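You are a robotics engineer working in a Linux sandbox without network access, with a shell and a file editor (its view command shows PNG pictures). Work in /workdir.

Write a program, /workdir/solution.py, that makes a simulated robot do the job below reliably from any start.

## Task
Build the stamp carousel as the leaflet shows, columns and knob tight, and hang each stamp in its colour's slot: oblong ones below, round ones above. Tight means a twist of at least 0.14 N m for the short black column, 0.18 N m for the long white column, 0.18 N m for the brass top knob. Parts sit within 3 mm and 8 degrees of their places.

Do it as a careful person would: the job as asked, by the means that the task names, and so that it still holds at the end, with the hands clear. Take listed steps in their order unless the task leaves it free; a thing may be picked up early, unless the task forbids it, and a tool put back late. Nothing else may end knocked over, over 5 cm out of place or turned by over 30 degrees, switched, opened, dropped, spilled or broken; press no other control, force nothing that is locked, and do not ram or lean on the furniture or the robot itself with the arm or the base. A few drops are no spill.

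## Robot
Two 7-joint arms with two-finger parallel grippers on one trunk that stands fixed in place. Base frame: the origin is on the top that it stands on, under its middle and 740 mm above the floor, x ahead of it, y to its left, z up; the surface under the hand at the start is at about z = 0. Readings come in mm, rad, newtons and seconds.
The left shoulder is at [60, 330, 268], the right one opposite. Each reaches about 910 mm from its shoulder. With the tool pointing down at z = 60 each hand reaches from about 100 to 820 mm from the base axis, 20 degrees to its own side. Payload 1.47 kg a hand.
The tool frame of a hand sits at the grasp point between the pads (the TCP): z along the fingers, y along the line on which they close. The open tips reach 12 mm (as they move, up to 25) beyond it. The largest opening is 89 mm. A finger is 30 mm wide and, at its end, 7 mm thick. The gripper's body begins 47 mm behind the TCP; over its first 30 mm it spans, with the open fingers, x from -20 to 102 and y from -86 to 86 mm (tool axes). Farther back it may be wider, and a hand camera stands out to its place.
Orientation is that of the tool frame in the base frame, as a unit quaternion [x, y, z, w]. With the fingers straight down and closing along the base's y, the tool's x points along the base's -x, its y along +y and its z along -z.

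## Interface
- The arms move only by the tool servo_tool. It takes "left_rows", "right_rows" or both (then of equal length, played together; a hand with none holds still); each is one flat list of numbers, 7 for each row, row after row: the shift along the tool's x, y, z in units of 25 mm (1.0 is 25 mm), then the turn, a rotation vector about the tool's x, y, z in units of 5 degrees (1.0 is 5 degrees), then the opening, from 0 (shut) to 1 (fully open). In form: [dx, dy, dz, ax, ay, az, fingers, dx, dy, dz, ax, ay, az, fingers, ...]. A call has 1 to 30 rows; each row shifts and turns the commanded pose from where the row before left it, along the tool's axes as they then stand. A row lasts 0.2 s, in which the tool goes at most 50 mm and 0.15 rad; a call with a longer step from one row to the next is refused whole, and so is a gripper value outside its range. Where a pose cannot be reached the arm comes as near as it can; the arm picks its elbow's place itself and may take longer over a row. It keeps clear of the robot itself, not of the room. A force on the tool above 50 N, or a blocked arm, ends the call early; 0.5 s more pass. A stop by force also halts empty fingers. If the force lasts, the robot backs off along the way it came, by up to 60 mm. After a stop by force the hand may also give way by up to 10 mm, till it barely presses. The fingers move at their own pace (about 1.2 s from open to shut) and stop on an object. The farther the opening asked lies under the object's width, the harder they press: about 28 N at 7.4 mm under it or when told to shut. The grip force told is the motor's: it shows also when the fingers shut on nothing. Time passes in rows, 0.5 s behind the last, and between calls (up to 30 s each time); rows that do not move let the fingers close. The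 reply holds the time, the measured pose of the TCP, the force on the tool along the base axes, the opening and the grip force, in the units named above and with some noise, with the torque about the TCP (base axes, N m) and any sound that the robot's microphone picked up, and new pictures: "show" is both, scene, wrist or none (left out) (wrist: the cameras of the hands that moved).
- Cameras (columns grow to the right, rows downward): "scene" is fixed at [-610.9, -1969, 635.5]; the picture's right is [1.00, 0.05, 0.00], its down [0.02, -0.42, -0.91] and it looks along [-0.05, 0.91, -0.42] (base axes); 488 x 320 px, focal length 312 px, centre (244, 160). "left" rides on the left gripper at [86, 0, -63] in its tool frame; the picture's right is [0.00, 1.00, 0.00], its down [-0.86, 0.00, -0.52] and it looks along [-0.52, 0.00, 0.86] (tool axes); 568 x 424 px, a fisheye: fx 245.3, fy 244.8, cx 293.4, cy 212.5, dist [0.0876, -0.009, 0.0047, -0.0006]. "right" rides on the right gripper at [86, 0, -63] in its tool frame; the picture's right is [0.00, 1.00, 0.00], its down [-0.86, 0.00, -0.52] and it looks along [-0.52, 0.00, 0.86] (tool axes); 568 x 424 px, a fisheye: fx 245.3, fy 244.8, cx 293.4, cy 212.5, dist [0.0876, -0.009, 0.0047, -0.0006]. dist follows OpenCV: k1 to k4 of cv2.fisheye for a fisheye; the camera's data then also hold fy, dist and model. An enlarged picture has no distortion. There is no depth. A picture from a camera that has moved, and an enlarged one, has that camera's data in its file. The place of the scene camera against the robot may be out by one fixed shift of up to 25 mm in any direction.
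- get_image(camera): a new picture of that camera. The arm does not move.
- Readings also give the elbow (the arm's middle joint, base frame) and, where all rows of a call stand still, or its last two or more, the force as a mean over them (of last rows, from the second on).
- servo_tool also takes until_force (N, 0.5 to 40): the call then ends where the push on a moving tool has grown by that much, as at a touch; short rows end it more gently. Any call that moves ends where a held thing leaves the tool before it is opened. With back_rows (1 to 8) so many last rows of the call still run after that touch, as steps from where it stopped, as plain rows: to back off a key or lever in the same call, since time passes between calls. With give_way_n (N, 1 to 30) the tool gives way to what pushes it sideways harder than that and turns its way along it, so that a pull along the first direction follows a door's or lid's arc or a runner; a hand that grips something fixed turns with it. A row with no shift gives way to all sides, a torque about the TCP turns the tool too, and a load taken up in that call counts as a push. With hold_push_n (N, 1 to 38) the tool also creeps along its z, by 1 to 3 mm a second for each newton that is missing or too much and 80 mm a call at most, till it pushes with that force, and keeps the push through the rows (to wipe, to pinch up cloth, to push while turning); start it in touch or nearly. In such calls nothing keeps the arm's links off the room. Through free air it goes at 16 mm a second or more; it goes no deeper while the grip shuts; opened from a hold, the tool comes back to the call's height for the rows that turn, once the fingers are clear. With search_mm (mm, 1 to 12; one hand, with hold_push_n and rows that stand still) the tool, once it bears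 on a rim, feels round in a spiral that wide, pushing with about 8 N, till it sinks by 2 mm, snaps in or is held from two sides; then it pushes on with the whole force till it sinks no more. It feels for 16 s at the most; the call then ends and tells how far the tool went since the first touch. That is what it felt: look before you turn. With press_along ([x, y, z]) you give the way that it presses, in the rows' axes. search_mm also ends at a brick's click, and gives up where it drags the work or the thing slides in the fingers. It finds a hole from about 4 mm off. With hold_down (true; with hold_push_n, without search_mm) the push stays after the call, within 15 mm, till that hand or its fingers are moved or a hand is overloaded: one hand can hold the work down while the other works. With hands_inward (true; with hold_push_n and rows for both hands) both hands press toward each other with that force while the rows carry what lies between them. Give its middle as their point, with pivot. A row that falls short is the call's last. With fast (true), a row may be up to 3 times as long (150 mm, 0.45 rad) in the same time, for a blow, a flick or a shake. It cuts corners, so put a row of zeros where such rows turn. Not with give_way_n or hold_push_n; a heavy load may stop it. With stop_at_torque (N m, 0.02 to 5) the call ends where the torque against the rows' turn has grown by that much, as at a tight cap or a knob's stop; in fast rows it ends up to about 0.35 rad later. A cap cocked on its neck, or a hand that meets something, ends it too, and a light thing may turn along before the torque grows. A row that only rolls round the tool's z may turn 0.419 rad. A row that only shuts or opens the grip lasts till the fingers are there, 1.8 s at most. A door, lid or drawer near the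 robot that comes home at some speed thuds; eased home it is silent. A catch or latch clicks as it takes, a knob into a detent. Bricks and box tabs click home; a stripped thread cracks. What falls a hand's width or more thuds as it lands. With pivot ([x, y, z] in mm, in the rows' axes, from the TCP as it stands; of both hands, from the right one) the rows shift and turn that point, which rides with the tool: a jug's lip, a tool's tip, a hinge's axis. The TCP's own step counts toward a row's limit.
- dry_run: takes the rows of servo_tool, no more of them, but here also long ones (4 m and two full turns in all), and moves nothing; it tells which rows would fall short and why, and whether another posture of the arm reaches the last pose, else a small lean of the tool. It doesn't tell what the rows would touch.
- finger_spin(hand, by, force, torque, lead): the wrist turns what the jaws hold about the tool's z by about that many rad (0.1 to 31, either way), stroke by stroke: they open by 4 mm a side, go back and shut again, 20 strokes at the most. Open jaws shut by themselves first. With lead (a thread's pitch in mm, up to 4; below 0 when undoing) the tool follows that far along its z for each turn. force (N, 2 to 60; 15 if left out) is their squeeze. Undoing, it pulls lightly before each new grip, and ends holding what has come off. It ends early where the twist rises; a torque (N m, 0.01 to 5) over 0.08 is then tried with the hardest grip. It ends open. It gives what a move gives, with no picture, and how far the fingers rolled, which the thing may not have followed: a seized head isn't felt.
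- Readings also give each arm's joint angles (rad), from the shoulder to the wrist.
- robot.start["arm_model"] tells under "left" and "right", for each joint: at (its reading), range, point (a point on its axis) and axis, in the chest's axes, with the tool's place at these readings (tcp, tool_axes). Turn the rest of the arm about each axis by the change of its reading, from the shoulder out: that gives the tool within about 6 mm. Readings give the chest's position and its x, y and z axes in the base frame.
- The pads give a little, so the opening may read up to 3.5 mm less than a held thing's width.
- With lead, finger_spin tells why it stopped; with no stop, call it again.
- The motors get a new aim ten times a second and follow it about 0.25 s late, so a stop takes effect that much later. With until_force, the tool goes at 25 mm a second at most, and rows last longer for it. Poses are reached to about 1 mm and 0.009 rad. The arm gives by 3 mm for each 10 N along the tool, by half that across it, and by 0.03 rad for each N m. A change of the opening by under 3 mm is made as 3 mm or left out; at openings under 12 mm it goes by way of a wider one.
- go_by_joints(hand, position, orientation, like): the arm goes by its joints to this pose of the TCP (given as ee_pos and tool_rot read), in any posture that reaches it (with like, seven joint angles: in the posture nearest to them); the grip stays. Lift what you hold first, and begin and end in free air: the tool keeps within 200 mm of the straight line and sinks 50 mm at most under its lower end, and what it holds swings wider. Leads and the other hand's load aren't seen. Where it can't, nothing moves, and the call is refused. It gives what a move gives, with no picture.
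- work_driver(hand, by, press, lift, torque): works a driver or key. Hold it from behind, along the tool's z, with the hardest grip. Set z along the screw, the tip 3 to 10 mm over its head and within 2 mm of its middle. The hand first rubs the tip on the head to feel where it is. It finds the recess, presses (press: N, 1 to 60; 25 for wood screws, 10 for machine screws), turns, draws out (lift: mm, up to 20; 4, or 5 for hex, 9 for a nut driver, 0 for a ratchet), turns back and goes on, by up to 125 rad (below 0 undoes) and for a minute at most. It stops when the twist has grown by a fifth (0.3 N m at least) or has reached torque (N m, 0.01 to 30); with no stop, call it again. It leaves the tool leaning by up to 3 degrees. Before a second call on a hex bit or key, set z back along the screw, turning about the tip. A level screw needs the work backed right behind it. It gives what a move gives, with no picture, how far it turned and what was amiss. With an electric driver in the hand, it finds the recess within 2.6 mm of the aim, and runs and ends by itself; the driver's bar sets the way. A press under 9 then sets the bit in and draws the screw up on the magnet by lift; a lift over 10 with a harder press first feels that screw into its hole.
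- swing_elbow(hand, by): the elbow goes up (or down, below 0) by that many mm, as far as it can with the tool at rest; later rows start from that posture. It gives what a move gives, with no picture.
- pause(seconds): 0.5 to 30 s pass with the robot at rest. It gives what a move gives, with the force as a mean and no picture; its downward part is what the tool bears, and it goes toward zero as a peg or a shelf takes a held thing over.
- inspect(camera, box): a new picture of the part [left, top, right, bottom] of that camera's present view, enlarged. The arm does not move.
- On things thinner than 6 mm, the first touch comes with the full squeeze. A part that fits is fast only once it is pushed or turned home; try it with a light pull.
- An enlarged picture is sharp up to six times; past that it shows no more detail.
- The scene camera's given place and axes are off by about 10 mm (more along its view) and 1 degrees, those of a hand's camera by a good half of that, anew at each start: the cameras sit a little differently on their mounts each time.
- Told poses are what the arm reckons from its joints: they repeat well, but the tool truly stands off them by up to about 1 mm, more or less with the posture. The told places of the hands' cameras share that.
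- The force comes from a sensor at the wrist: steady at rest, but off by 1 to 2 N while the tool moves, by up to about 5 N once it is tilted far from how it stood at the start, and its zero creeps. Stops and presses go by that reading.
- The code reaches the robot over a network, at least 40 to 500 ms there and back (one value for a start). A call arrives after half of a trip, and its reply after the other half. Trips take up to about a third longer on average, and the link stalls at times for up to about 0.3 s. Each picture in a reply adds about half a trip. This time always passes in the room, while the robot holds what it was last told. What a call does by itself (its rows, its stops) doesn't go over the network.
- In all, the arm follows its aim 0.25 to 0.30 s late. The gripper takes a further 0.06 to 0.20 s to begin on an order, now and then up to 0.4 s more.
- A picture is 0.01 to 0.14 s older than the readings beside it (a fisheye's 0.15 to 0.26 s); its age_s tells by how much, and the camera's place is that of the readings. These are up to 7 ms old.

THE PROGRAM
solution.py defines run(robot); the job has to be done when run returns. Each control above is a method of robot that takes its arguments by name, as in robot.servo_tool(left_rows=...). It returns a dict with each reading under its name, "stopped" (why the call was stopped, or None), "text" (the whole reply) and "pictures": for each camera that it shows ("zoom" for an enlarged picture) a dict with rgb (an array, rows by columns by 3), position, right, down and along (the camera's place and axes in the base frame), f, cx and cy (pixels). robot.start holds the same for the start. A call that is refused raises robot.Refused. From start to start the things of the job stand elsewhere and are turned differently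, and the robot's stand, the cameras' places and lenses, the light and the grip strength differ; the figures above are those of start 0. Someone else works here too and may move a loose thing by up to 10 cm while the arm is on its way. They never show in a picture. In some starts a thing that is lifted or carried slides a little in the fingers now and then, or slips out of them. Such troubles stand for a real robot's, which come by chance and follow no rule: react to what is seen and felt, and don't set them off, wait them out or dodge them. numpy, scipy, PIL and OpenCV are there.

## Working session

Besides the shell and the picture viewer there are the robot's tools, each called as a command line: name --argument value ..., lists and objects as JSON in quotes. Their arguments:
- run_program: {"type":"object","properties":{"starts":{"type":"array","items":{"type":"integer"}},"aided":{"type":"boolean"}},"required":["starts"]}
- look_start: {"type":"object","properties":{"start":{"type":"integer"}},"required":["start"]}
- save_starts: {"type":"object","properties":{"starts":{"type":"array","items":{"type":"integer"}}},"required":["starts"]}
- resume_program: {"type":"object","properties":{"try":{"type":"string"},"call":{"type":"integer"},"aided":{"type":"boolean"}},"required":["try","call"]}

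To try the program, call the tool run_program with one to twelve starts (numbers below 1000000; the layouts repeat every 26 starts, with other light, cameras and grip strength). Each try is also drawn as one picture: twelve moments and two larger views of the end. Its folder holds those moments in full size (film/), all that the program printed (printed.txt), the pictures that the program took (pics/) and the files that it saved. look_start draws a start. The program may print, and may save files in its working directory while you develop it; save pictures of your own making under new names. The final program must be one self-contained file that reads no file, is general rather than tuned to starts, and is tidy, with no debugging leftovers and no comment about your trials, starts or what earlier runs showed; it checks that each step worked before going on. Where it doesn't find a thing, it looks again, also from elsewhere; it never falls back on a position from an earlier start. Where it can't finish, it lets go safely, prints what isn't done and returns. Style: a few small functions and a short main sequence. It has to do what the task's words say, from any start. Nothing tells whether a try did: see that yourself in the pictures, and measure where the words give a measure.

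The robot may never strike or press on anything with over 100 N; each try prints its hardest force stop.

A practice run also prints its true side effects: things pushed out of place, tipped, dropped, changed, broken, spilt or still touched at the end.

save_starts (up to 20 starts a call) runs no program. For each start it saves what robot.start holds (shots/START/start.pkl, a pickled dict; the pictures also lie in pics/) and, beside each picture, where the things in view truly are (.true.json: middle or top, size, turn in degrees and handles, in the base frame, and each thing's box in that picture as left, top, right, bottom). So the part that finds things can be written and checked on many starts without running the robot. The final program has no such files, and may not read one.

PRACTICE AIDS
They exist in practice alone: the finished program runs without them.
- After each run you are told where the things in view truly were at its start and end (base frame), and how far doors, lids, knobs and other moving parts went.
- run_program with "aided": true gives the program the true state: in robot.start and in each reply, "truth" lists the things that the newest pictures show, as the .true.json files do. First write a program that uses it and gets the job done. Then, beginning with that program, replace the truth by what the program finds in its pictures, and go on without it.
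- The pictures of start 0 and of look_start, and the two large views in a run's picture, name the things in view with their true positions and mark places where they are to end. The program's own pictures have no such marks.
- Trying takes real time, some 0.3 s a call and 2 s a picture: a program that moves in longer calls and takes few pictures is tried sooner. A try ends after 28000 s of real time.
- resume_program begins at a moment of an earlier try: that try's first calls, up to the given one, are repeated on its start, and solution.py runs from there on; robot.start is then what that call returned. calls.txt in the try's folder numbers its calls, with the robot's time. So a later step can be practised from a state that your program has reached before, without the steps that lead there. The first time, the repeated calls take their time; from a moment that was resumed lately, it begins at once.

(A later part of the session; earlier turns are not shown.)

```bash
cd /workdir && cat src/20_arm.py src/25_vision.py
```

```text
# ---------------------------------------------------------------- the arms

FULL_OPENING = 88.8
JOINT_MARGIN = 0.04


def fingertip(opening):
    """How far the fingertips reach beyond the TCP."""
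    return np.sqrt(55 ** 2 - (opening / 2 - 9.5) ** 2) - 30


@lru_cache(None)
def hand_balls(opening):
    """Balls that cover the gripper and its camera, in the tool frame."""
    tip, half, balls = fingertip(opening), opening / 2, []
    for side in (1, -1):
        balls += [(x, side * (half + 3.5), tip - 4, 4) for x in (-11, -4, 4, 11)]
        balls += [(x, side * (half + 6.5), tip - z, 7) for x in (-8, 0, 8) for z in (15, 26, 37)]
        balls += [(0, side * (half + 7), tip - 48, 14), (0, side * (half + 25), tip - 60, 13),
                  (0, side * (41 + 0.38 * opening), -40 - 0.26 * opening, 13),
                  (0, side * 32, -69, 23), (0, side * 17, -102, 38), (82, side * 9, -68, 22)]
    return np.array(balls + [(0, 0, -69, 23), (0, 0, -135, 42), (55, 0, -105, 28), (84, 0, -92, 26)], float)


class Kinematics:
    def __init__(self, model, chest):
        self.at, self.limits = np.array(model['at']), np.array(model['range'])
        self.points, self.axes = np.array(model['point']) + chest, unit(np.array(model['axis']))
        self.tool = Pose(np.array(model['tcp']) + chest, np.array(model['tool_axes']).T)
        self.shoulder = self.points[0]

    def chain(self, q):
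        """The tool's pose, and a point on and the direction of each joint's axis."""
        R, shift, points, axes = np.eye(3), np.zeros(3), [], []
        for point, axis, angle in zip(self.points, self.axes, q - self.at):
            points.append(R @ point + shift)
            axes.append(R @ axis)
            R = R @ turn(axis, angle)
            shift = points[-1] - R @ point
        return Pose(shift, R) @ self.tool, np.array(points), np.array(axes)

    def allows(self, q):
        return q is not None and (np.abs(q - self.limits.mean(1)) < np.ptp(self.limits, axis=1) / 2 - JOINT_MARGIN).all()

    def slack(self, q):
        """How far the elbow is from being folded shut; close to that it swings out by itself in straight moves."""
        return self.limits[3, 1] - q[3]

    def solve(self, pose, seed):
        """Joint angles near the seed, with its third joint kept and without regard to stops, that reach the pose."""
        q, free = np.array(seed, float), [0, 1, 3, 4, 5, 6]
        for _ in range(25):
            tool, points, axes = self.chain(q)
            error = np.r_[(pose.p - tool.p) / 300, rotvec(pose.R @ tool.R.T)]
            if np.abs(error).max() < 1e-3:
                return wrap(q - self.limits.mean(1)) + self.limits.mean(1)
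            jacobian = np.c_[np.cross(axes, tool.p - points) / 300, axes].T[:, free]
            step = np.linalg.solve(jacobian.T @ jacobian + 1e-4 * np.eye(6), jacobian.T @ error)
            q[free] += step * min(1, 0.7 / np.abs(step).max())
        return None

    def postures(self, pose):
        """Postures that reach the pose, the one with the elbow straight above first."""
        wrist = pose @ [0, 0, -240] - self.shoulder
        reach, sense = np.hypot(*wrist[:2]), self.axes[0, 2]
        for swivel in (0, 0.5, -0.5, 1.0, -1.0) if 125 < reach and np.linalg.norm(wrist) < 740 else ():
            q = np.array([sense * bearing(wrist) - swivel, (reach - 480) / 380, swivel, 2.2, 0, 0.9, 0])
            q[6] = -sense * bearing(self.chain(q)[0].R.T @ pose.R[:, 0])
            q = self.solve(pose, q)
            if self.allows(q):
                yield q

    def folded(self, facing, roll=0, lean=0.75):
        """The posture with the hand drawn in and up toward that bearing, fingers down."""
        return np.array([self.axes[0, 2] * facing, -lean, 0, 2.3, 0, 0.84 + lean, roll])

    def body(self, q):
        """The tool's pose, balls round the arm's near part and balls round its far part."""
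        tool, points, axes = self.chain(q)
        shoulder, elbow, wrist = points[1], points[3], points[4]
        along = axes[4] * np.sign(axes[4] @ (wrist - elbow))
        near = [ball_row(shoulder * [1, 1, 0] + 30 * Z, shoulder, 55, 6),
                ball_row(shoulder - 45 * axes[1], shoulder + 45 * axes[1], 56, 2),
                ball_row(0.7 * shoulder + 0.3 * points[2], points[2], 58, 4)]
        far = [ball_row(elbow - 45 * axes[3], elbow + 45 * axes[3], 56, 2),
               ball_row(wrist - 300 * along, wrist - 60 * along, 52, 5),
               ball_row(wrist - 40 * axes[5], wrist + 40 * axes[5], 48, 2),
               ball_row(tool @ [0, 0, -250], tool @ [0, 0, -175], 46, 3)]
        return tool, np.vstack(near), np.vstack(far)


# ---------------------------------------------------------------- seeing

HUES = {  # logs of red over green and of blue over both, against the table's colour; pale and full shades
    'table': [(0, 0), (-0.04, 0.15), (0.02, -0.1)], 'wood': [(0.13, -0.22), (0.22, -0.42)],
    'red': [(0.5, -0.25), (0.95, -0.55)], 'orange': [(0.46, -0.72), (0.58, -1.2)],
    'yellow': [(0.12, -0.75), (0.18, -1.25)], 'green': [(-0.4, -0.06), (-0.75, -0.15)],
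    'teal': [(-0.5, 0.35), (-1.05, 0.67)], 'blue': [(-0.17, 0.6), (-0.42, 1.0)],
    'purple': [(0.22, 0.35), (0.43, 0.62)]}
BITS = {name: 1 << k for k, name in enumerate([*HUES, 'black', 'grey', 'white', 'steel', 'not grey'])}
BITS['paper'] = BITS['table'] | BITS['white']


def hues(rgb):
    red, green, blue = np.moveaxis(np.log(rgb + 0.06), -1, 0)
    return red - green, blue - (red + green) / 2, np.maximum(np.maximum(red, green), blue) - 0.06


def name_colours(rgb):
    """For each pixel, the bits of the colours that it may have; the picture is given in units of the table's colour."""
    warm, cool, light = hues(cv2.GaussianBlur(rgb, (0, 0), 0.7))
    codes = np.array([BITS[name] for name, shades in HUES.items() for _ in shades], np.uint16)
    bits = codes[np.argmin([(warm - a) ** 2 + (cool - b) ** 2 for shades in HUES.values() for a, b in shades], 0)]
    cool = cool - 0.08 * light
    bare = ((np.abs(warm) < 0.05) & (np.abs(cool) < 0.035) & (light > -0.8)).astype(np.float32)
    light = light - cv2.blur(light * bare, (91, 91)) / (cv2.blur(bare, (91, 91)) + 0.05)
    plain = bits == BITS['table']
    bits[plain] = 0
    for name, rule in dict(table=(cool < 0.05) & (light > -0.9), black=(light - 1.5 * cool < -0.66) & (light < -0.35),
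                           grey=(cool > 0.075) & (light > -0.7), steel=(cool > 0.04) | (light < -0.5),
                           white=(light + 7 * cool > 0.36) & (light > -0.35)).items():
        bits[plain & rule] |= BITS[name]
    bits[bits & BITS['grey'] == 0] |= BITS['not grey']
    return bits


class View:
    """A picture of a hand's camera."""

    def __init__(self, hand, picture):
        self.hand, self.picture = hand, picture
        self.told_axes = np.array([picture['right'], picture['down'], picture['along']], float)
        self.focal, self.centre = np.array([[picture['f'], picture['fy']], [picture['cx'], picture['cy']]])
        self.rgb, self.robot = picture['rgb'], Solids(hand.screens())
        pixels = np.mgrid[4:self.rgb.shape[1]:8, 4:self.rgb.shape[0]:8].reshape(2, -1).T
        pixels = pixels[self.shows_table(pixels, hand.cell.screens())]
        if len(pixels) > 60:
            samples = self.rgb[pixels[:, 1], pixels[:, 0]].astype(float)
            samples = samples[samples.max(1) > 0.6 * np.percentile(samples.max(1), 80)]
            warm, cool, _ = hues(samples / 120)
            typical = np.argsort(cool)[len(cool) // 6:len(cool) // 3]
            alike = np.hypot(warm - np.median(warm[typical]), cool - np.median(cool[typical]))
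            hand.table_colour = np.median(samples[alike <= max(0.05, alike.min())], 0).astype(np.float32)
        self.table_colour = hand.table_colour
        self.bits = name_colours(self.rgb / self.table_colour)

    @property
    def eye(self):
        return self.picture['position'] - self.hand.bias + self.hand.mount[:3] @ self.told_axes

    @property
    def axes(self):
        return cv2.Rodrigues(self.hand.mount[3:])[0] @ self.told_axes

    def bend(self, angle):
        (a, b, c, d), square = self.picture['dist'], angle ** 2
        return 1 + square * (a + square * (b + square * (c + square * d)))

    def project(self, points):
        local = (points - self.eye) @ self.axes.T
        off = np.hypot(local[..., :1], local[..., 1:2]) + 1e-9
        angle = np.minimum(np.arctan2(off, local[..., 2:]), 1.7)
        return local[..., :2] * (angle * self.bend(angle) / off) * self.focal + self.centre

    def on_plane(self, pixels, height):
        flat = (pixels - self.centre) / self.focal
        angle = off = np.hypot(flat[:, :1], flat[:, 1:]) + 1e-9
        for _ in range(8):
            angle = off / self.bend(angle)
        rays = np.c_[flat / off * np.sin(angle), np.cos(angle)] @ self.axes
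        return self.eye + rays * (height - self.eye[2]) / np.minimum(rays[:, 2:], -1e-3)

    def framed(self, pixels):
        """Whether pixels lie within the picture and the lens's circle."""
        height, width = self.rgb.shape[:2]
        u, v = pixels[..., 0], pixels[..., 1]
        return ((u > 3) & (u < width - 4) & (v > 3) & (v < height - 4)
                & (np.hypot(u - self.centre[0], v - self.centre[1]) < 0.48 * width))

    def shows(self, points, screens):
        seen = self.framed(self.project(points))
        for solids in (self.robot, screens):
            if seen.any():
                seen[seen] = ~solids.hide(points[seen], self.eye).any(0)
        return seen

    def shows_table(self, pixels, screens):
        points = self.on_plane(pixels, 0.5)
        clear = self.hand.cell.on_table(points)
        clear[clear] = self.shows(points[clear], screens)
        return clear

    def has(self, pixels, colour):
        u, v = np.moveaxis(np.rint(pixels).astype(int), -1, 0)
        return self.bits[v.clip(0, self.bits.shape[0] - 1), u.clip(0, self.bits.shape[1] - 1)] & BITS[colour] > 0

    def outline(self, corners):
        """Points on the outline of a convex body, their pixels and the outward normals there."""
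        middle, eye = corners.mean(0), self.eye
        local = (corners - eye) @ frame(middle - eye, self.axes[1] + 0.01)
        flat = local[:, :2] / np.maximum(local[:, 2:], 1)
        hull = cv2.convexHull(np.float32(1000 * flat), returnPoints=False)[:, 0]
        hull = np.r_[hull, hull[0]]
        run = np.r_[0, np.cumsum(np.linalg.norm(np.diff(self.project(corners[hull]), axis=0), axis=1))]
        count = int(np.clip(run[-1] / 4, 12, 90))
        at = (np.arange(count) + np.array([[0.5], [0.4], [0.6]])) / count * run[-1]
        points = np.stack([np.interp(at, run, corners[hull, k]) for k in range(3)], 2)
        pixels, before, after = self.project(points)
        normals = unit((after - before)[:, ::-1] * [1, -1])
        normals *= np.sign(((pixels - self.project(middle)) * normals).sum(1, keepdims=True))
        return points[0], pixels, normals

    def edges(self, pixels, normals, colour, reach):
        """How far along each normal the edge of that colour lies, and how well it looks the part."""
        steps = np.arange(-2 * reach - 4, 2 * reach + 5) / 2
        lines = np.float32(pixels[:, None] + steps[:, None] * normals[:, None])
        shades = cv2.remap(self.rgb, lines[..., 0], lines[..., 1], cv2.INTER_CUBIC).astype(float)
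        slope = np.linalg.norm(shades[:, 4:] - shades[:, :-4], axis=2)
        match = self.has(lines, colour)
        inside, outside = match[:, :-8] | match[:, 1:-7], ~match[:, 8:]
        before, here, after = slope[:, 1:-3], slope[:, 2:-2], slope[:, 3:-1]
        contrast = here / (shades[:, 4:-4].sum(2) / 3 + 25) * (here >= before) * (here >= after)
        merit = np.sqrt(contrast) * (0.35 + inside) * (0.7 + outside) * np.exp(-0.7 * (steps[4:-4] / reach) ** 2)
        best = np.arange(len(pixels)), merit.argmax(1)
        shift = (before - after)[best] / ((before - 2 * here + after)[best] - 1e-6)
        return (steps[4:-4][best[1]] + shift.clip(-2, 2) / 4,
                (contrast[best] > 0.06) * (0.4 + 0.6 * inside[best]) * (0.6 + 0.4 * outside[best]))


class Trace:
    """The edges that a view shows near the outline of a thing in a supposed pose."""

    def __init__(self, view, thing, pose, screens, reach):
        kind, bodies, found = thing.kind, thing.kind.parts + thing.kind.labels, []
        own = Solids(thing.solids(pose, bodies))
        self.view, self.scale = view, view.picture['f'] / np.linalg.norm(pose @ kind.main.middle - view.eye)
        for index, part in enumerate(bodies + kind.marks + kind.notches):
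            points, pixels, normals = view.outline(pose @ part.corners)
            seen = view.shows(points, screens) & ~own.hide(points, view.eye)[np.arange(len(bodies)) != index].any(0)
            off, merit = view.edges(pixels, normals, part.colour, int(np.clip(reach * self.scale, 2, 14)))
            found.append(np.c_[pose.inverse() @ points, normals, pixels + off[:, None] * normals, merit,
                               np.full(len(off), -1 if part in kind.marks else index)][seen])
        found = np.vstack(found)
        self.points, self.normals, self.pixels = found[:, :3], found[:, 3:5], found[:, 5:7]
        self.merit, self.part = found[:, 7], found[:, 8]

    def misses(self, pose):
        return ((self.view.project(pose @ self.points) - self.pixels) * self.normals).sum(1)

    def agreement(self, pose):
        return self.merit * np.exp(-(self.misses(pose) / (1.1 + 0.7 * self.scale)) ** 2)


def fit(views, thing, pose, screens, freedom, axes=np.eye(3), reaches=(5, 3, 1.5)):
    """Moves a thing's pose, by about the given freedom along and round the axes, till its outline meets the edges.
    Returns the pose and the share of the outline that is borne out."""
    pivot, state = Pose(pose @ thing.kind.main.middle, axes), np.zeros(6)
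    local = pivot.inverse() @ pose

    def moved(x):
        return pivot.nudged((x * freedom)[:3], (x * freedom)[3:]) @ local

    for reach in reaches:
        traces = [Trace(view, thing, moved(state), screens, reach) for view in views]
        weight = np.concatenate([trace.merit for trace in traces])
        if weight.sum() < 6:
            return pose, 0.0
        for _ in range(4):
            trials = [np.concatenate([trace.misses(trial) for trace in traces])
                      for trial in map(moved, state + 1e-3 * np.eye(7, 6, -1))]
            slopes = (np.array(trials[1:]) - trials[0]) / 1e-3
            pull = slopes * weight / (1 + (trials[0] / (0.3 * reach + 0.3)) ** 2)
            state = state - np.linalg.solve(pull @ slopes.T + np.eye(6), pull @ trials[0] + state)
    pose = moved(state)
    agreement = np.concatenate([trace.agreement(pose) for trace in traces])
    part = np.concatenate([trace.part for trace in traces])
    shares = [agreement[part == k].mean() for k in thing.kind.telling if (part == k).sum() > 4]
    return pose, (agreement.mean() + min(shares, default=0)) / 2 * min(1, len(part) / 25)


def likeness(view, kind, origins, axes):
    """For many poses at once, how much of a thing's inside has the right colour."""
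    score, weight = 0, 0
    for part in kind.parts + kind.marks:
        probes = part.probes[::1 if part in kind.parts else 8]
        pixels = view.project(origins[..., None, :] + probes @ np.swapaxes(axes, -1, -2))
        shaded = 'table' if part.colour == 'white' else kind.main.colour
        match = np.maximum(view.has(pixels, part.colour), 0.4 * view.has(pixels, shaded))
        share = 0.3 if min(part.half) < 4.5 and part is not kind.main else 1
        score, weight = score + share * np.where(view.framed(pixels), match, 0.5).mean(-1), weight + share
    return score / weight


def guesses(view, kind, cue, rest, screens):
    """The likeliest poses, each with its score, for a thing resting that way where the colour of its cue shows."""
    middle, step = rest @ cue.middle, np.clip(cue.half[0] / 8, 3.5, 7)
    pixels = np.argwhere(view.bits[::2, ::2] & BITS[cue.colour])[:, ::-1] * 2
    spots, first = np.unique(np.rint(view.on_plane(pixels, middle[2])[:, :2] / step) @ [1, 1j], return_index=True)
    spots = np.c_[spots.real * step, spots.imag * step, np.full(len(spots), middle[2])]
    spots = spots[view.shows_table(pixels[first], screens) & (np.linalg.norm(spots - view.eye, axis=1) < 750)]
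    if len(spots) == 0:
        return []
    rings = np.multiply.outer([0.65 * cue.half[0], cue.half[0] + 12], circle(8))
    pixels = view.project(spots[:, None, None] + rings)
    inside, outside = np.where(view.framed(pixels), view.has(pixels, cue.colour), 0.6).mean(2).T
    order = np.argsort(outside - 2 * inside)
    spots = spots[order[((inside > 0.55) & (outside < 0.7))[order]][:150]]
    count = kind.turns if rest.axis[2] > 0.9 else 24
    axes = np.array([turn(Z, bearing(way)) @ rest.R for way in circle(count)])
    origins = spots[:, None] - axes @ cue.middle
    scores, best = likeness(view, kind, origins, axes), []
    while len(best) < 3 and scores.max(initial=0) > 0.55:
        spot, way = np.unravel_index(scores.argmax(), scores.shape)
        near = np.linalg.norm(spots - spots[spot], axis=1) < 1.5 * cue.half[0] + 8
        middle = np.average(origins[near, way], 0, np.exp(40 * scores[near, way]))
        best.append((scores[spot, way], Pose(middle, axes[way])))
        scores[near] = 0
    return best
```

```bash
cd /workdir && cat src/30_hand.py src/40_cell.py
```

```text
# ---------------------------------------------------------------- the hands

SWEEP = np.array([600, 600, 350, 450, 250, 300, 110])  # mm that a hand may travel for a radian of each joint
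STILL = np.zeros(3), np.zeros(3)


def shortest_path(costs, free):
    """The cheapest chain of nodes from node 0 to node 1 whose legs are all free, or None."""
    while True:
        path, before = [1], dijkstra(costs, indices=0, return_predecessors=True)[1]
        if before[1] < 0:
            return None
        while path[0]:
            path.insert(0, before[path[0]])
        blocked = next((leg for leg in zip(path, path[1:]) if not free(*leg)), None)
        if blocked is None:
            return path
        costs[blocked] = np.inf


class Hand:
    """One arm with its gripper and camera."""

    def __init__(self, cell, name):
        self.cell, self.name = cell, name
        self.arm = Kinematics(cell.reply['arm_model'][name], np.array(cell.reply['chest position']))
        self.side = np.sign(self.arm.shoulder[1])
        self.bias = np.zeros(3)  # by which this arm's readings differ from the first one's
        self.mount = np.zeros(6)  # by how much the camera sits shifted and turned
        self.table_colour = np.float32([150, 140, 115])
        self.aim, self.opening = self.pose, self.width
        self.load, self.hold = None, None  # the thing held, and its pose in the tool frame
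        self.rest = None  # the posture in which it waits
        self.barred = []  # postures that it has failed to get to

    def read(self, what):
        return np.array(self.cell.reply[f'{self.name}_{what}'], float)

    @property
    def pose(self):
        return Pose(self.read('ee_pos') - self.bias, Rotation.from_quat(self.read('tool_rot')).as_matrix())

    @property
    def q(self):
        return self.read('joint angles')

    @property
    def width(self):
        return float(self.read('grip_width'))

    @property
    def other(self):
        return next(hand for hand in self.cell.hands if hand is not self)

    def end_balls(self):
        balls = hand_balls(round(self.width))
        return np.vstack([balls, placed(self.hold, self.load.kind.balls)]) if self.load else balls

    def balls(self):
        tool, near, far = self.arm.body(self.q)
        return np.vstack([near, far, placed(tool, self.end_balls())])

    def berth(self, q=None, end=None):
        """The balls that the other arm has to keep out of; the robot asks for room round the links."""
        tool, near, far = self.arm.body(self.q if q is None else q)
        end = placed(tool, self.end_balls() if end is None else end)
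        return np.vstack([near + [0, 0, 0, 35], far + [0, 0, 0, 20], end])

    def screens(self):
        """The parts of the robot that may stand in this hand's pictures, as solids."""
        tool, half, tip = self.pose, self.width / 2, fingertip(self.width)
        gripper = [(tool.nudged([0, side * (half + out), tip - back]), size) for side in (1, -1)
                   for out, back, size in [(4, 5, (16, 4, 6)), (7.5, 30, (16, 7.5, 21)), (23, 62, (18, 19, 14))]]
        gripper.append((tool.nudged([0, 0, -66]), (24, 50, 20)))
        balls = np.vstack([self.arm.body(self.q)[1], self.other.balls()])
        return gripper + [(Pose(ball[:3]), (ball[3], ball[3])) for ball in balls if 12 < ball[3] > ball[2] - tool.p[2] - 60]

    def look(self):
        self.cell.call('pause', seconds=0.5)
        return View(self, self.cell.call('get_image', camera=self.name)['pictures'][self.name])

    def gap(self, q, solids, end, rival):
        """The room that a posture leaves to the solids, the arm itself and the balls round the other arm."""
        tool, near, far = self.arm.body(q)
        end = placed(tool, end)
        every = np.vstack([near[8:], far, end])
        return min(solids.gap(every).min(), ball_gap(every, rival), ball_gap(np.vstack([far[-5:], end]), near) - 13)

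    def reach(self, poses, solids, end, margin, rival=None):
        """A posture at the first pose from which the others can be gone through with that margin, or None."""
        if any(solids.gap(placed(pose, end)).min() < margin for pose in poses[::-1]):
            return None
        rival = self.other.berth(self.other.rest) if rival is None else rival
        failed = [q for q in self.barred if alike(self.arm.chain(q)[0], poses[0])]
        for first in self.arm.postures(poses[0]) if len(failed) < 2 else ():
            if any(np.abs(first - q).max() < 0.3 for q in failed):
                continue
            q = first
            for pose in poses:
                before, q = q, self.arm.solve(pose, q)
                if (not self.arm.allows(q) or self.arm.slack(q) < min(0.12, 0.02 * margin)
                        or np.abs(q - before).max() > 2 or self.gap(q, solids, end, rival) < margin):
                    break
            else:
                return first
        return None

    def route(self, goal):
        """Postures that lead to the goal by straight moves of the joints."""
        solids, end, rival, start = self.cell.solids(), self.end_balls(), self.other.berth(), self.q
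        slack = [min(18, self.gap(q, solids, end, rival) - 1.5) for q in (start, goal)]
        nodes = []
        for share in (0, 0.5, 1):
            q = start + share * (goal - start)
            nodes += [q + lift * np.array([0, -1, 0, 0, 0, np.cos(q[4]), 0]) for lift in (0.15, 0.4)]
            tool = self.arm.chain(q)[0]
            facing = bearing(tool.p - self.arm.shoulder)
            nodes += [self.arm.solve(tool + lift * Z, q) for lift in (60, 160)]
            nodes += [self.arm.folded(facing, roll, lean) for roll in {start[6], goal[6], q[6]} for lean in (0.75, 1.2)]

        def usable(q):
            return self.arm.allows(q) and self.arm.chain(q)[0].p[2] > 120 and self.gap(q, solids, end, rival) > 18

        nodes = [start, goal, *filter(usable, nodes)]

        @lru_cache(None)
        def free(i, j):
            count = int(np.abs(nodes[j] - nodes[i]) @ SWEEP / 25) + 3
            way, steps = np.linspace(nodes[i], nodes[j], count), np.arange(count)
            tips = np.array([self.arm.chain(q)[0].p for q in way])
            if tips[:, 2].min() < min(tips[0, 2], tips[-1, 2]) - 35:
                return False
            rise = (steps - count / 6).clip(0)
            need = np.minimum((18 if i else slack[0]) + rise, (slack[1] if j == 1 else 18) + rise[::-1]).clip(None, 18)
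            return all(self.gap(way[k], solids, end, rival) >= need[k] for k in sorted(steps[1:-1], key=lambda k: k % 5))

        for _ in range(5):
            costs = cdist(nodes, nodes, 'chebyshev') + 0.8
            path = shortest_path(costs, free)
            if path:
                return [nodes[k] for k in path[1:]]
            tries = [nodes[k] + RANDOM.normal(0, [0.3, 0.3, 0.3, 0.3, 0.2, 0.3, 0.8]) for k in (0, 1, -1) * 15]
            nodes += [q for q in tries if usable(q)][:12]
        raise NoWay(f'there is no free way for the {self.name} arm')

    def swing(self, q, pose=None, splits=3):
        """Goes straight to a posture, in halves if need be."""
        start, pose = self.q, pose or self.arm.chain(q)[0]
        strays = np.linalg.norm(self.arm.chain((start + q) / 2)[0].p - (self.pose.p + pose.p) / 2) > 120
        reply = None if strays else self.cell.call(
            'go_by_joints', hand=self.name, position=(pose.p + self.bias).tolist(), like=q.tolist(),
            orientation=Rotation.from_matrix(pose.R).as_quat().tolist())
        if reply:
            self.aim = self.pose if reply['stopped'] else pose
            self.feel()
            if reply['stopped']:
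                raise Trouble(reply['stopped'])
        elif splits:
            self.swing((start + q) / 2, None, splits - 1)
            self.swing(q, pose, splits - 1)
        else:
            raise NoWay(f'the {self.name} arm finds no way')

    def travel(self, goal, pose=None):
        """Goes to a posture, and to the pose meant by it, round everything that is known."""
        try:
            for q in self.route(goal)[:-1]:
                self.swing(q)
            self.swing(goal, pose)
        except NoWay:
            self.barred.append(goal)
            raise

    def park(self):
        if np.abs(self.q - self.rest).max() > 0.3:
            self.travel(self.rest)

    def rows(self, rows, **options):
        """Plays rows of (shift in mm, turn in rad) along the tool's axes; tells whether they were cut short."""
        flat = [float(v) for shift, spin in rows
                for v in (*np.divide(shift, 25), *np.degrees(spin) / 5, min(1, self.opening / FULL_OPENING))]
        reply = self.cell.call('servo_tool', **{self.name + '_rows': flat}, **options)
        for shift, spin in rows:
            self.aim = self.aim.nudged(shift, spin)
        short = not reply or bool(reply['stopped']) or 'out of reach' in reply['text']
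        if short or options.keys() - {'until_force'}:
            self.aim = self.pose
        self.feel()
        return short

    def slide(self, target, speed=150, **options):
        """Moves the tool on a straight line; tells whether it was stopped on the way."""
        start, q = self.aim, self.arm.solve(target, self.q)
        if q is not None and self.arm.slack(q) < min(0.03, self.arm.slack(self.q)):
            raise NoWay(f'the {self.name} arm cannot fold any further')
        shift, spin = target.p - start.p, rotvec(start.R.T @ target.R)
        count = int(max(np.linalg.norm(shift) / (0.2 * speed), np.linalg.norm(spin) / 0.1)) + 1
        rows = [((start.R @ from_rotvec(spin * k / count)).T @ shift / count, spin / count) for k in range(count)]
        return any(self.rows(rows[k:k + 30], **options) for k in range(0, count, 30))

    def withdraw(self, distance):
        """Draws the hand back along its fingers, or else straight up."""
        for target in (self.aim.nudged([0, 0, -distance]), self.aim + distance * Z):
            with suppress(NoWay):
                return self.slide(target)

    def grip(self, opening):
        self.opening = opening
        self.rows([STILL])

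    def feel(self):
        """Notices when the load has slipped out of the fingers."""
        if self.load and self.width < 14:
            thing, self.load = self.load, None
            thing.last_seen = self.pose @ self.hold
            raise Trouble(f'the {thing.name} slipped out of the fingers')

    def close_on(self, thing, pose, width):
        """Shuts the fingers on a thing, which they centre between them."""
        self.grip(0)
        if not width - 5 < self.width < width + 3:
            raise Trouble(f'the fingers did not close well on the {thing.name}')
        hold = self.pose.inverse() @ pose
        self.load, self.hold = thing, hold - Y * (hold @ [0, 0, thing.kind.tips])[1]
        thing.pose, thing.last_seen = None, pose

    def give_up_load(self):
        thing, self.load = self.load, None
        thing.pose = thing.last_seen = self.pose @ self.hold


# ---------------------------------------------------------------- the workplace

NEAR, FAR = np.array([[-360, -572], [428, 592]])  # the table's corners, from where the base is put out
MAST = [(Pose([-45, 0, 400], turn(Y, -0.1)), (30, 400)), (Pose([0, 0, 30]), (52, 32))]


def furniture(middle):
    """The table, the walls behind and to its left, the cabinet to its right and the leaflet's stand, as solids."""
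    return [(Pose(middle + [0, 0, -515]), (2000, 2000, 500)),
            (Pose(middle + [FAR[0] + 500, 0, 0]), (500, 2000, 2000)),
            (Pose(middle + [0, FAR[1] + 500, 0]), (2000, 500, 2000)),
            (Pose(middle + [450, NEAR[1] - 520, 0]), (500, 500, 2000)),
            (Pose(middle + [216, -20, 0], turn(Y, 0.35)).nudged([40, 0, 142]), (40, 212, 142))]


class Cell:
    """The robot, and what it knows of the things round it."""

    def __init__(self, robot):
        self.robot, self.reply = robot, robot.start
        self.hands = [Hand(self, 'left'), Hand(self, 'right')]
        self.middle = None  # of the table
        self.base = Thing('base', BASE)
        self.things = [self.base, *job_list(self.base)]
        self.shaken = False  # whether the carousel may have been moved
        self.wound = 0.0  # how its uppermost disc was turned when the last thread was tightened
        self.verdicts = {}  # what has been worked out about holds since the robot last moved

    def call(self, control, **arguments):
        """The robot's reply, or None if it refuses."""
        try:
            reply = getattr(self.robot, control)(**arguments)
        except self.robot.Refused:
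            return None
        if 'left_ee_pos' in reply:
            self.reply, self.verdicts = reply, {}
        return reply

    def fixed(self, *without):
        items = [] if self.middle is None else furniture(self.middle)
        items += MAST + [(Pose(hand.arm.shoulder * [1, 1, 0]), (65, 12)) for hand in self.hands]
        return items + [item for thing in self.things if thing.pose and thing not in without for item in thing.solids()]

    def solids(self, *without):
        """What the arms have to keep clear of."""
        return Solids(self.fixed(*without))

    def screens(self, *without):
        """What may block a camera's view."""
        return Solids(self.fixed(*without) + [item for hand in self.hands if hand.load not in (None, *without)
                                              for item in hand.load.solids(hand.pose @ hand.hold)])

    def on_table(self, points):
        if self.middle is None:
            return (np.abs(points[:, :2] - [250, 0]) < 350).all(1)
        spots = (points - self.middle)[:, :2]
        return ((spots > NEAR + 8) & (spots < FAR - 8)).all(1)

    def nearest_hands(self, point):
        return sorted(self.hands, key=lambda hand: apart(hand.arm.shoulder, point))

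    def carrier(self):
        return next((hand for hand in self.hands if hand.load), None)

    def lost(self):
        return [thing for thing in self.things if not thing.pose and all(hand.load is not thing for hand in self.hands)]

    def loose(self):
        return [thing for thing in self.things if thing.pose and not thing.seated]

    def seated(self):
        return [thing for thing in self.things if thing.seated]

    def move_carousel(self, part, pose):
        """Takes a part's new pose: the whole carousel shifts with it, and what rests on a disc turns with it."""
        change, shift = pose @ part.pose.inverse(), pose.p - part.pose.p
        for thing in self.seated():
            thing.pose = change @ thing.pose if part.keyed and thing.rests_on(part) else thing.pose + shift
```

```bash
cd /workdir && cat src/50_find.py
```

```text
# ---------------------------------------------------------------- finding things

ROUGHLY = np.array([20, 20, 12, 0, 0, 0])
ON_TABLE = np.array([6, 6, 0, 0, 0, 0.3])
SURE, LIKELY = 0.5, 0.35  # ratings of finds
MOUNT_SPREAD = np.array([6, 6, 8, 0.012, 0.012, 0.012])


def base_in(cell, view):
    """The base's pose in a view of an uncorrected camera, with the quality of that find."""
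    best, screens = (0, None), cell.screens(cell.base)
    for _, guess in guesses(view, BASE, BASE.main, Pose(), screens):
        pose, quality = fit([view], cell.base, guess, screens, ROUGHLY, reaches=(14, 10, 6, 3))
        around = view.project(pose @ (90 * circle(24)))
        quality *= (view.has(around, 'table') & view.framed(around)).mean()
        best = max(best, (quality, pose), key=lambda find: find[0])
    return best


def find_base(cell):
    """Draws both hands in and up, which is safe in an unknown room, and looks round for the base."""
    for hand in cell.hands:
        foot = hand.arm.shoulder * [1, 1, 0]
        hand.slide(Pose(foot + 290 * heading(bearing(hand.pose.p - foot)) + 360 * Z, hand.pose.R))
    for roll in (0, 1.0, 1.0, 1.0, 1.0):
        for hand in cell.hands:
            if roll:
                hand.slide(hand.aim.nudged([0, 0, 0], [0, 0, roll * hand.side]))
            quality, pose = base_in(cell, hand.look())
            if quality > 0.4:
                cell.middle = pose.p * [1, 1, 0]
                cell.base.pose = Pose(cell.middle)
                return
    raise Trouble('the base is nowhere to be seen')


def choose_rest(cell, hand):
    """The folded posture that is turned as far from the other arm as the room allows."""
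    postures = [hand.arm.folded(hand.side * angle) for angle in np.arange(1.0, -0.5, -0.1)]
    room = [min(40, hand.gap(q, cell.solids(), hand_balls(60), hand.other.berth())) for q in postures]
    hand.rest = postures[np.argmax(room)]


def tour(cell, hand, stops):
    """Takes a picture at each stop, from the first of its poses that can be reached."""
    views = []
    for poses in stops:
        for pose in poses:
            q = hand.reach([pose], cell.solids(), hand.end_balls(), 25)
            if q is not None and cell.on_table(pose.p[None]):
                with suppress(NoWay):
                    hand.travel(q, pose)
                    views.append(hand.look())
                    break
    return views


def overview(hand, shift=0.0):
    """Stops from which a hand sees its side of the table, looking this way and that along an arc."""
    foot, arc = hand.arm.shoulder * [1, 1, 0], [(1.3, -1), (0.35, -1), (-0.45, -1), (-0.95, 1), (-0.25, 1), (0.7, 1)]
    return [[Pose(foot + radius * heading(hand.side * (angle + shift)) + 300 * Z,
                  down(hand.side * (angle + shift + way * np.pi / 2))) for radius in (360, 300, 240)]
            for angle, way in arc]


def round_about(hand, point, heights):
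    """Stops from which a hand sees a point from all sides."""
    away = bearing(point - hand.arm.shoulder)
    return [[Pose(point * [1, 1, 0] + shift * heading(away) + (height + abs(shift) / 3) * Z,
                  down(away + hand.side * (k + 0.5 - len(heights) / 2) * 2 * np.pi / len(heights)))
             for shift in (0, 50, -50, 110, -110, -200)] for k, height in enumerate(heights)]


def round_carousel(cell, hand):
    """Stops from which a hand sees the carousel from the side, and the table under it."""
    return [[Pose(cell.base.pose.p + 170 * way + 170 * Z, down(bearing(way) + angle)) for angle in (0, 0.5, -0.5)]
            for way in circle(5)]


def calibrate(cell, hand, views):
    """Corrects a hand's camera by where it sees the base from many sides; returns the base's place by this arm."""
    screens, state = cell.screens(cell.base), np.zeros(8)
    finds = [(view, *base_in(cell, view)) for view in views]
    finds = [(view, pose) for view, quality, pose in finds if quality > 0.3 and apart(pose.p, cell.base.pose.p) < 45]
    if len(finds) < 3:
        raise Trouble(f'the {hand.name} camera does not see the base')

    def misses(x):
        hand.mount = x[:6] * MOUNT_SPREAD
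        pose = cell.base.pose + [*x[6:], 0]
        return np.concatenate([trace.merit * trace.misses(pose) for trace in traces] + [0.5 * x[:6]])

    for reach in (3, 2, 1.5):
        traces = [Trace(view, cell.base, pose, screens, reach) for view, pose in finds]
        state = least_squares(misses, state, loss='cauchy', f_scale=0.2 * reach, diff_step=1e-4).x
        misses(state)
        finds = [(view, cell.base.pose + [*state[6:], 0]) for view, _ in finds]
    return finds[0][1]


def showing(views, thing, pose, screens):
    """The views that show a thing in that pose, the nearest first."""
    probes = pose @ thing.kind.main.probes
    views = [view for view in views if view.shows(probes, screens).mean() > 0.6]
    return sorted(views, key=lambda view: np.linalg.norm(view.eye - pose.p))[:4]


def colour_score(views, thing, pose):
    return np.mean([likeness(view, thing.kind, pose.p, pose.R) for view in views] or 0)


def settle(views, thing, guess, screens):
    """Refines a guess at a thing on the table; returns how well the views bear it out, and the pose."""
    views = showing(views, thing, guess, screens)
    if not views:
        return 0, guess
    pose, quality = fit(views, thing, guess, screens, ON_TABLE, reaches=(9, 5, 3, 1.5))
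    return quality * colour_score(views, thing, pose), pose


def end_for_end(thing, pose):
    middle = pose @ thing.kind.main.middle
    return upright(middle, np.pi) @ (pose - middle)


def candidates(views, thing, rests, screens):
    """The likeliest poses of a thing on the table, each with its rating."""
    seeds = sorted([(np.linalg.norm(view.eye - pose.p) / 2000 - score, pose)
                    for rest, view, cue in product(rests, views, [thing.kind.main, *thing.kind.marks[:1]])
                    for score, pose in guesses(view, thing.kind, cue, rest, screens)], key=lambda seed: seed[0])
    distinct = []
    for _, pose in seeds:
        if not any(apart(other.p, pose.p) < 12 and other.axis @ pose.axis > 0.9 for other in distinct):
            distinct.append(pose)
    scores = [colour_score(showing(views, thing, pose, screens), thing, pose) for pose in distinct[:40]]
    finds = [settle(views, thing, distinct[k], screens) for k in np.argsort(scores)[::-1][:5] if scores[k] > 0.55]
    return finds + [settle(views, thing, end_for_end(thing, pose), screens)
                    for rating, pose in finds if rating > 0.25 and pose.axis[2] < 0.9]


def read_label(views, thing, screens):
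    """Turns an oblong stamp's pose half round if the views show its label on the other side."""
    for view in views if thing.kind.labels else ():
        side = np.sign((view.eye - thing.pose.p) @ thing.pose.R[:, 0])
        face = thing.pose @ np.array([(10 * side, y, z) for y in np.linspace(-13, 13, 9) for z in (5.5, 8, 10.5)])
        pixels = view.project(face)
        size = np.linalg.norm(pixels[12] - pixels[14]) * min(1, np.linalg.norm(pixels[1] - pixels[-2]) / 10)
        if view.shows(face, screens).all() and abs((view.eye - thing.pose.p) @ thing.pose.R[:, 0]) > 30:
            thing.label += side * (0.6 - view.has(pixels, 'wood').mean()) * np.clip(size - 1, 0, 4)
    if thing.label < 0:
        thing.pose, thing.label = thing.pose @ upright([0, 0, 0], np.pi), -thing.label


def search(cell, views, lowest):
    """Looks for the lost things in the views, giving each place to the thing that suits it best."""
    finds = []
    for thorough in (False, True):
        screens = cell.screens()
        finds += [(rating, thing, pose) for thing in cell.lost() for rating, pose
                  in candidates(views, thing, thing.kind.rests[:None if thorough else 1], screens)]
        for rating, thing, pose in sorted(finds, key=lambda find: -find[0]):
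            free = cell.solids().gap(placed(pose, thing.kind.balls)).min() > -6
            if free and not thing.pose and rating > (lowest if thorough else 0.6):
                thing.pose, thing.label = pose, 0
                read_label(views, thing, cell.screens(thing))
    return finds


def survey(cell):
    """Finds the base, corrects both cameras by it and finds the loose things."""
    find_base(cell)
    views, places = [], []
    for hand in cell.hands:
        choose_rest(cell, hand)
    for hand in cell.hands:
        hand.other.park()
        own = tour(cell, hand, overview(hand) + round_about(hand, cell.middle, (60, 170, 60, 170)))
        places.append(calibrate(cell, hand, own))
        views += own
    cell.base.pose, cell.middle = places[0], places[0].p
    cell.hands[1].bias = places[1].p - places[0].p
    search(cell, views, LIKELY)


def locate(cell, thing):
    """Looks for a lost thing: round where it was last, then all over the table, then under the carousel."""
    near = (thing.last_seen or cell.base.pose).p
    first, second = cell.nearest_hands(near)
    shift, views = RANDOM.uniform(-0.25, 0.25), []
    for hand, stops, lowest in [(first, round_about(first, near, [max(170, near[2] + 130)] * 4), SURE),
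                                (first, overview(first, shift), SURE), (second, overview(second, shift), SURE),
                                (first, round_carousel(cell, first), LIKELY)]:
        hand.other.park()
        views += tour(cell, hand, stops)
        if not find_on_carousel(cell, views, thing):
            search(cell, views, lowest)
        if thing.pose:
            return
    raise Trouble(f'the {thing.name} is nowhere to be seen')


def find_carousel(cell):
    """Rises clear of wherever the carousel may now be, and finds it again by its uppermost disc or its base."""
    part = [thing for thing in cell.seated() if thing.kind.is_plate][-1]
    height = max(thing.pose.p[2] + thing.kind.height for thing in cell.seated()) + 120
    for hand in cell.hands:
        with suppress(NoWay):
            hand.slide(hand.aim + max(0, height - hand.aim.p[2]) * Z)
    hand = next(hand for hand in cell.nearest_hands(part.pose.p) if not hand.load)
    hand.other.park()
    views = tour(cell, hand, round_about(hand, part.pose.p, [height] * 4))
    screens = cell.screens(*cell.seated())
    finds = [settle(views, part, part.pose, screens), *candidates(views, part, [Pose(part.pose.p * Z)], screens)]
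    rating, pose = max(finds, key=lambda find: find[0])
    if rating < 0.2:
        raise Trouble('the carousel is nowhere to be seen')
    cell.move_carousel(part, pose)
    cell.shaken = False


# ---------------------------------------------------------------- checking by sight

SEEN = 0.3  # the least share of a thing's outline that a close view has to bear out
IN_HAND = np.array([4, 0.3, 4, 0.01, 0.15, 0.08])
IN_SLOT = np.array([4, 1.5, 0.5, 0.03, 0.05, 0.2])
ON_STUD = np.array([2, 2, 0, 0, 0, 0.08])
ON_THREAD = np.array([0.7, 0.7, 3, 0.01, 0.01, 0])


def missing(cell, views, thing):
    """Whether the views show the spot where a thing should be, but not its colour."""
    main, screens = thing.kind.main, cell.screens(thing)
    probes = thing.pose @ main.probes
    hits = np.concatenate([view.has(view.project(probes), main.colour)[view.shows(probes, screens)] for view in views])
    return len(hits) > 15 and hits.mean() < 0.2


def lose(thing):
    thing.pose, thing.last_seen, thing.seated = None, thing.pose, False


def review(cell, view):
    """Follows up those loose things that the view shows to have been moved."""
    gone = [thing for thing in cell.loose() if apart(thing.pose.p, view.eye) < 300 and missing(cell, [view], thing)]
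    for thing in gone:
        lose(thing)
    if gone:
        search(cell, [view], SURE)
    for thing in gone:
        thing.pose = thing.pose or thing.last_seen


def check_target(cell, view, thing, limit):
    """Corrects the pose of the thing about to be taken, and calls the pick off if it is not as it was."""
    before = thing.pose
    thing.pose, quality = fit([view], thing, before, cell.screens(thing), ON_TABLE)
    thing.label = min(thing.label, 1)
    read_label([view], thing, cell.screens(thing))
    if quality < SEEN:
        thing.pose = before
        lose(thing)
        search(cell, [view], SURE)
    if quality < SEEN or apart(thing.pose.p, before.p) > limit or thing.pose.R[:, 0] @ before.R[:, 0] < 0.95:
        raise Trouble(f'the {thing.name} is not where it was')


def check_hold(cell, view, hand):
    """Corrects the hold; that of a small thing only sideways and round its axis, unless it has plainly slid or swung."""
    thing, tool, before, screens = hand.load, hand.pose, hand.pose @ hand.hold, cell.screens(hand.load)
    near = fit([view], thing, before, screens, IN_HAND / 2, tool.R, (2, 1.5, 1.5))
    far = fit([view], thing, before, screens, IN_HAND, tool.R, (8, 5, 3, 1.5))
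    pose, quality = far if far[1] > near[1] + 0.07 else near
    if quality > SEEN:
        hold, waist, ends = tool.inverse() @ pose, thing.kind.tips / 2 * Z, np.outer([0, thing.kind.height], Z)
        across_view = np.cross(pose @ ends - before @ ends, unit(before @ ends - view.eye))
        plain = thing.kind.is_plate or np.linalg.norm(across_view, axis=1).max() > 2.5
        turned = hand.hold @ upright([0, 0, 0], (before.inverse() @ pose).yaw)
        hand.hold = hold if plain else turned + Y * (hold @ waist - turned @ waist)


def check_carousel(cell, views, part):
    """Corrects the carousel's pose by one of its discs or its base."""
    pose, quality = fit(views, part, part.pose, cell.screens(part), 1.5 * ON_STUD, reaches=(9, 5, 3, 1.5))
    if quality < SEEN:
        cell.shaken = True
        raise Trouble(f'the {part.name} is not where it was')
    cell.move_carousel(part, pose)


def find_on_carousel(cell, views, thing):
    """Looks for a thing that was let go at its place, and notes whether it sits right. Tells whether it is there."""
    if not (thing.last_seen and thing.support.seated) or np.linalg.norm(thing.last_seen.p - thing.place.p) > 40:
        return False
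    place, freedom = thing.place, IN_SLOT if thing.hangs else ON_THREAD if thing.twist else ON_STUD
    spot = [*(thing.last_seen if thing.hangs else place).p[:2], place.p[2]]
    turns = [upright(spot, thing.last_seen.yaw + bearing(way)) for way in circle(72 if thing.kind.is_plate else 1)]
    tries = {turns[0], max(turns, key=lambda pose: colour_score(views, thing, pose))}
    pose, quality = max([fit(views, thing, guess, cell.screens(thing), freedom, place.R) for guess in tries],
                        key=lambda find: find[1])
    if quality < SEEN:
        return False
    if freedom is ON_STUD:
        cell.move_carousel(cell.base, cell.base.pose + (pose.p - place.p))
    off = thing.place.inverse() @ pose
    home = off.p[0] < 2.2 and (np.abs(off.p) < [4, 4, 3]).all() if thing.hangs else np.linalg.norm(off.p) < 3
    thing.seated = thing.tight and home and not (thing.keyed and abs(off.yaw) > np.radians(5.5))
    thing.pose = upright(thing.place.p if thing.seated else pose.p, pose.yaw)
    return True
```

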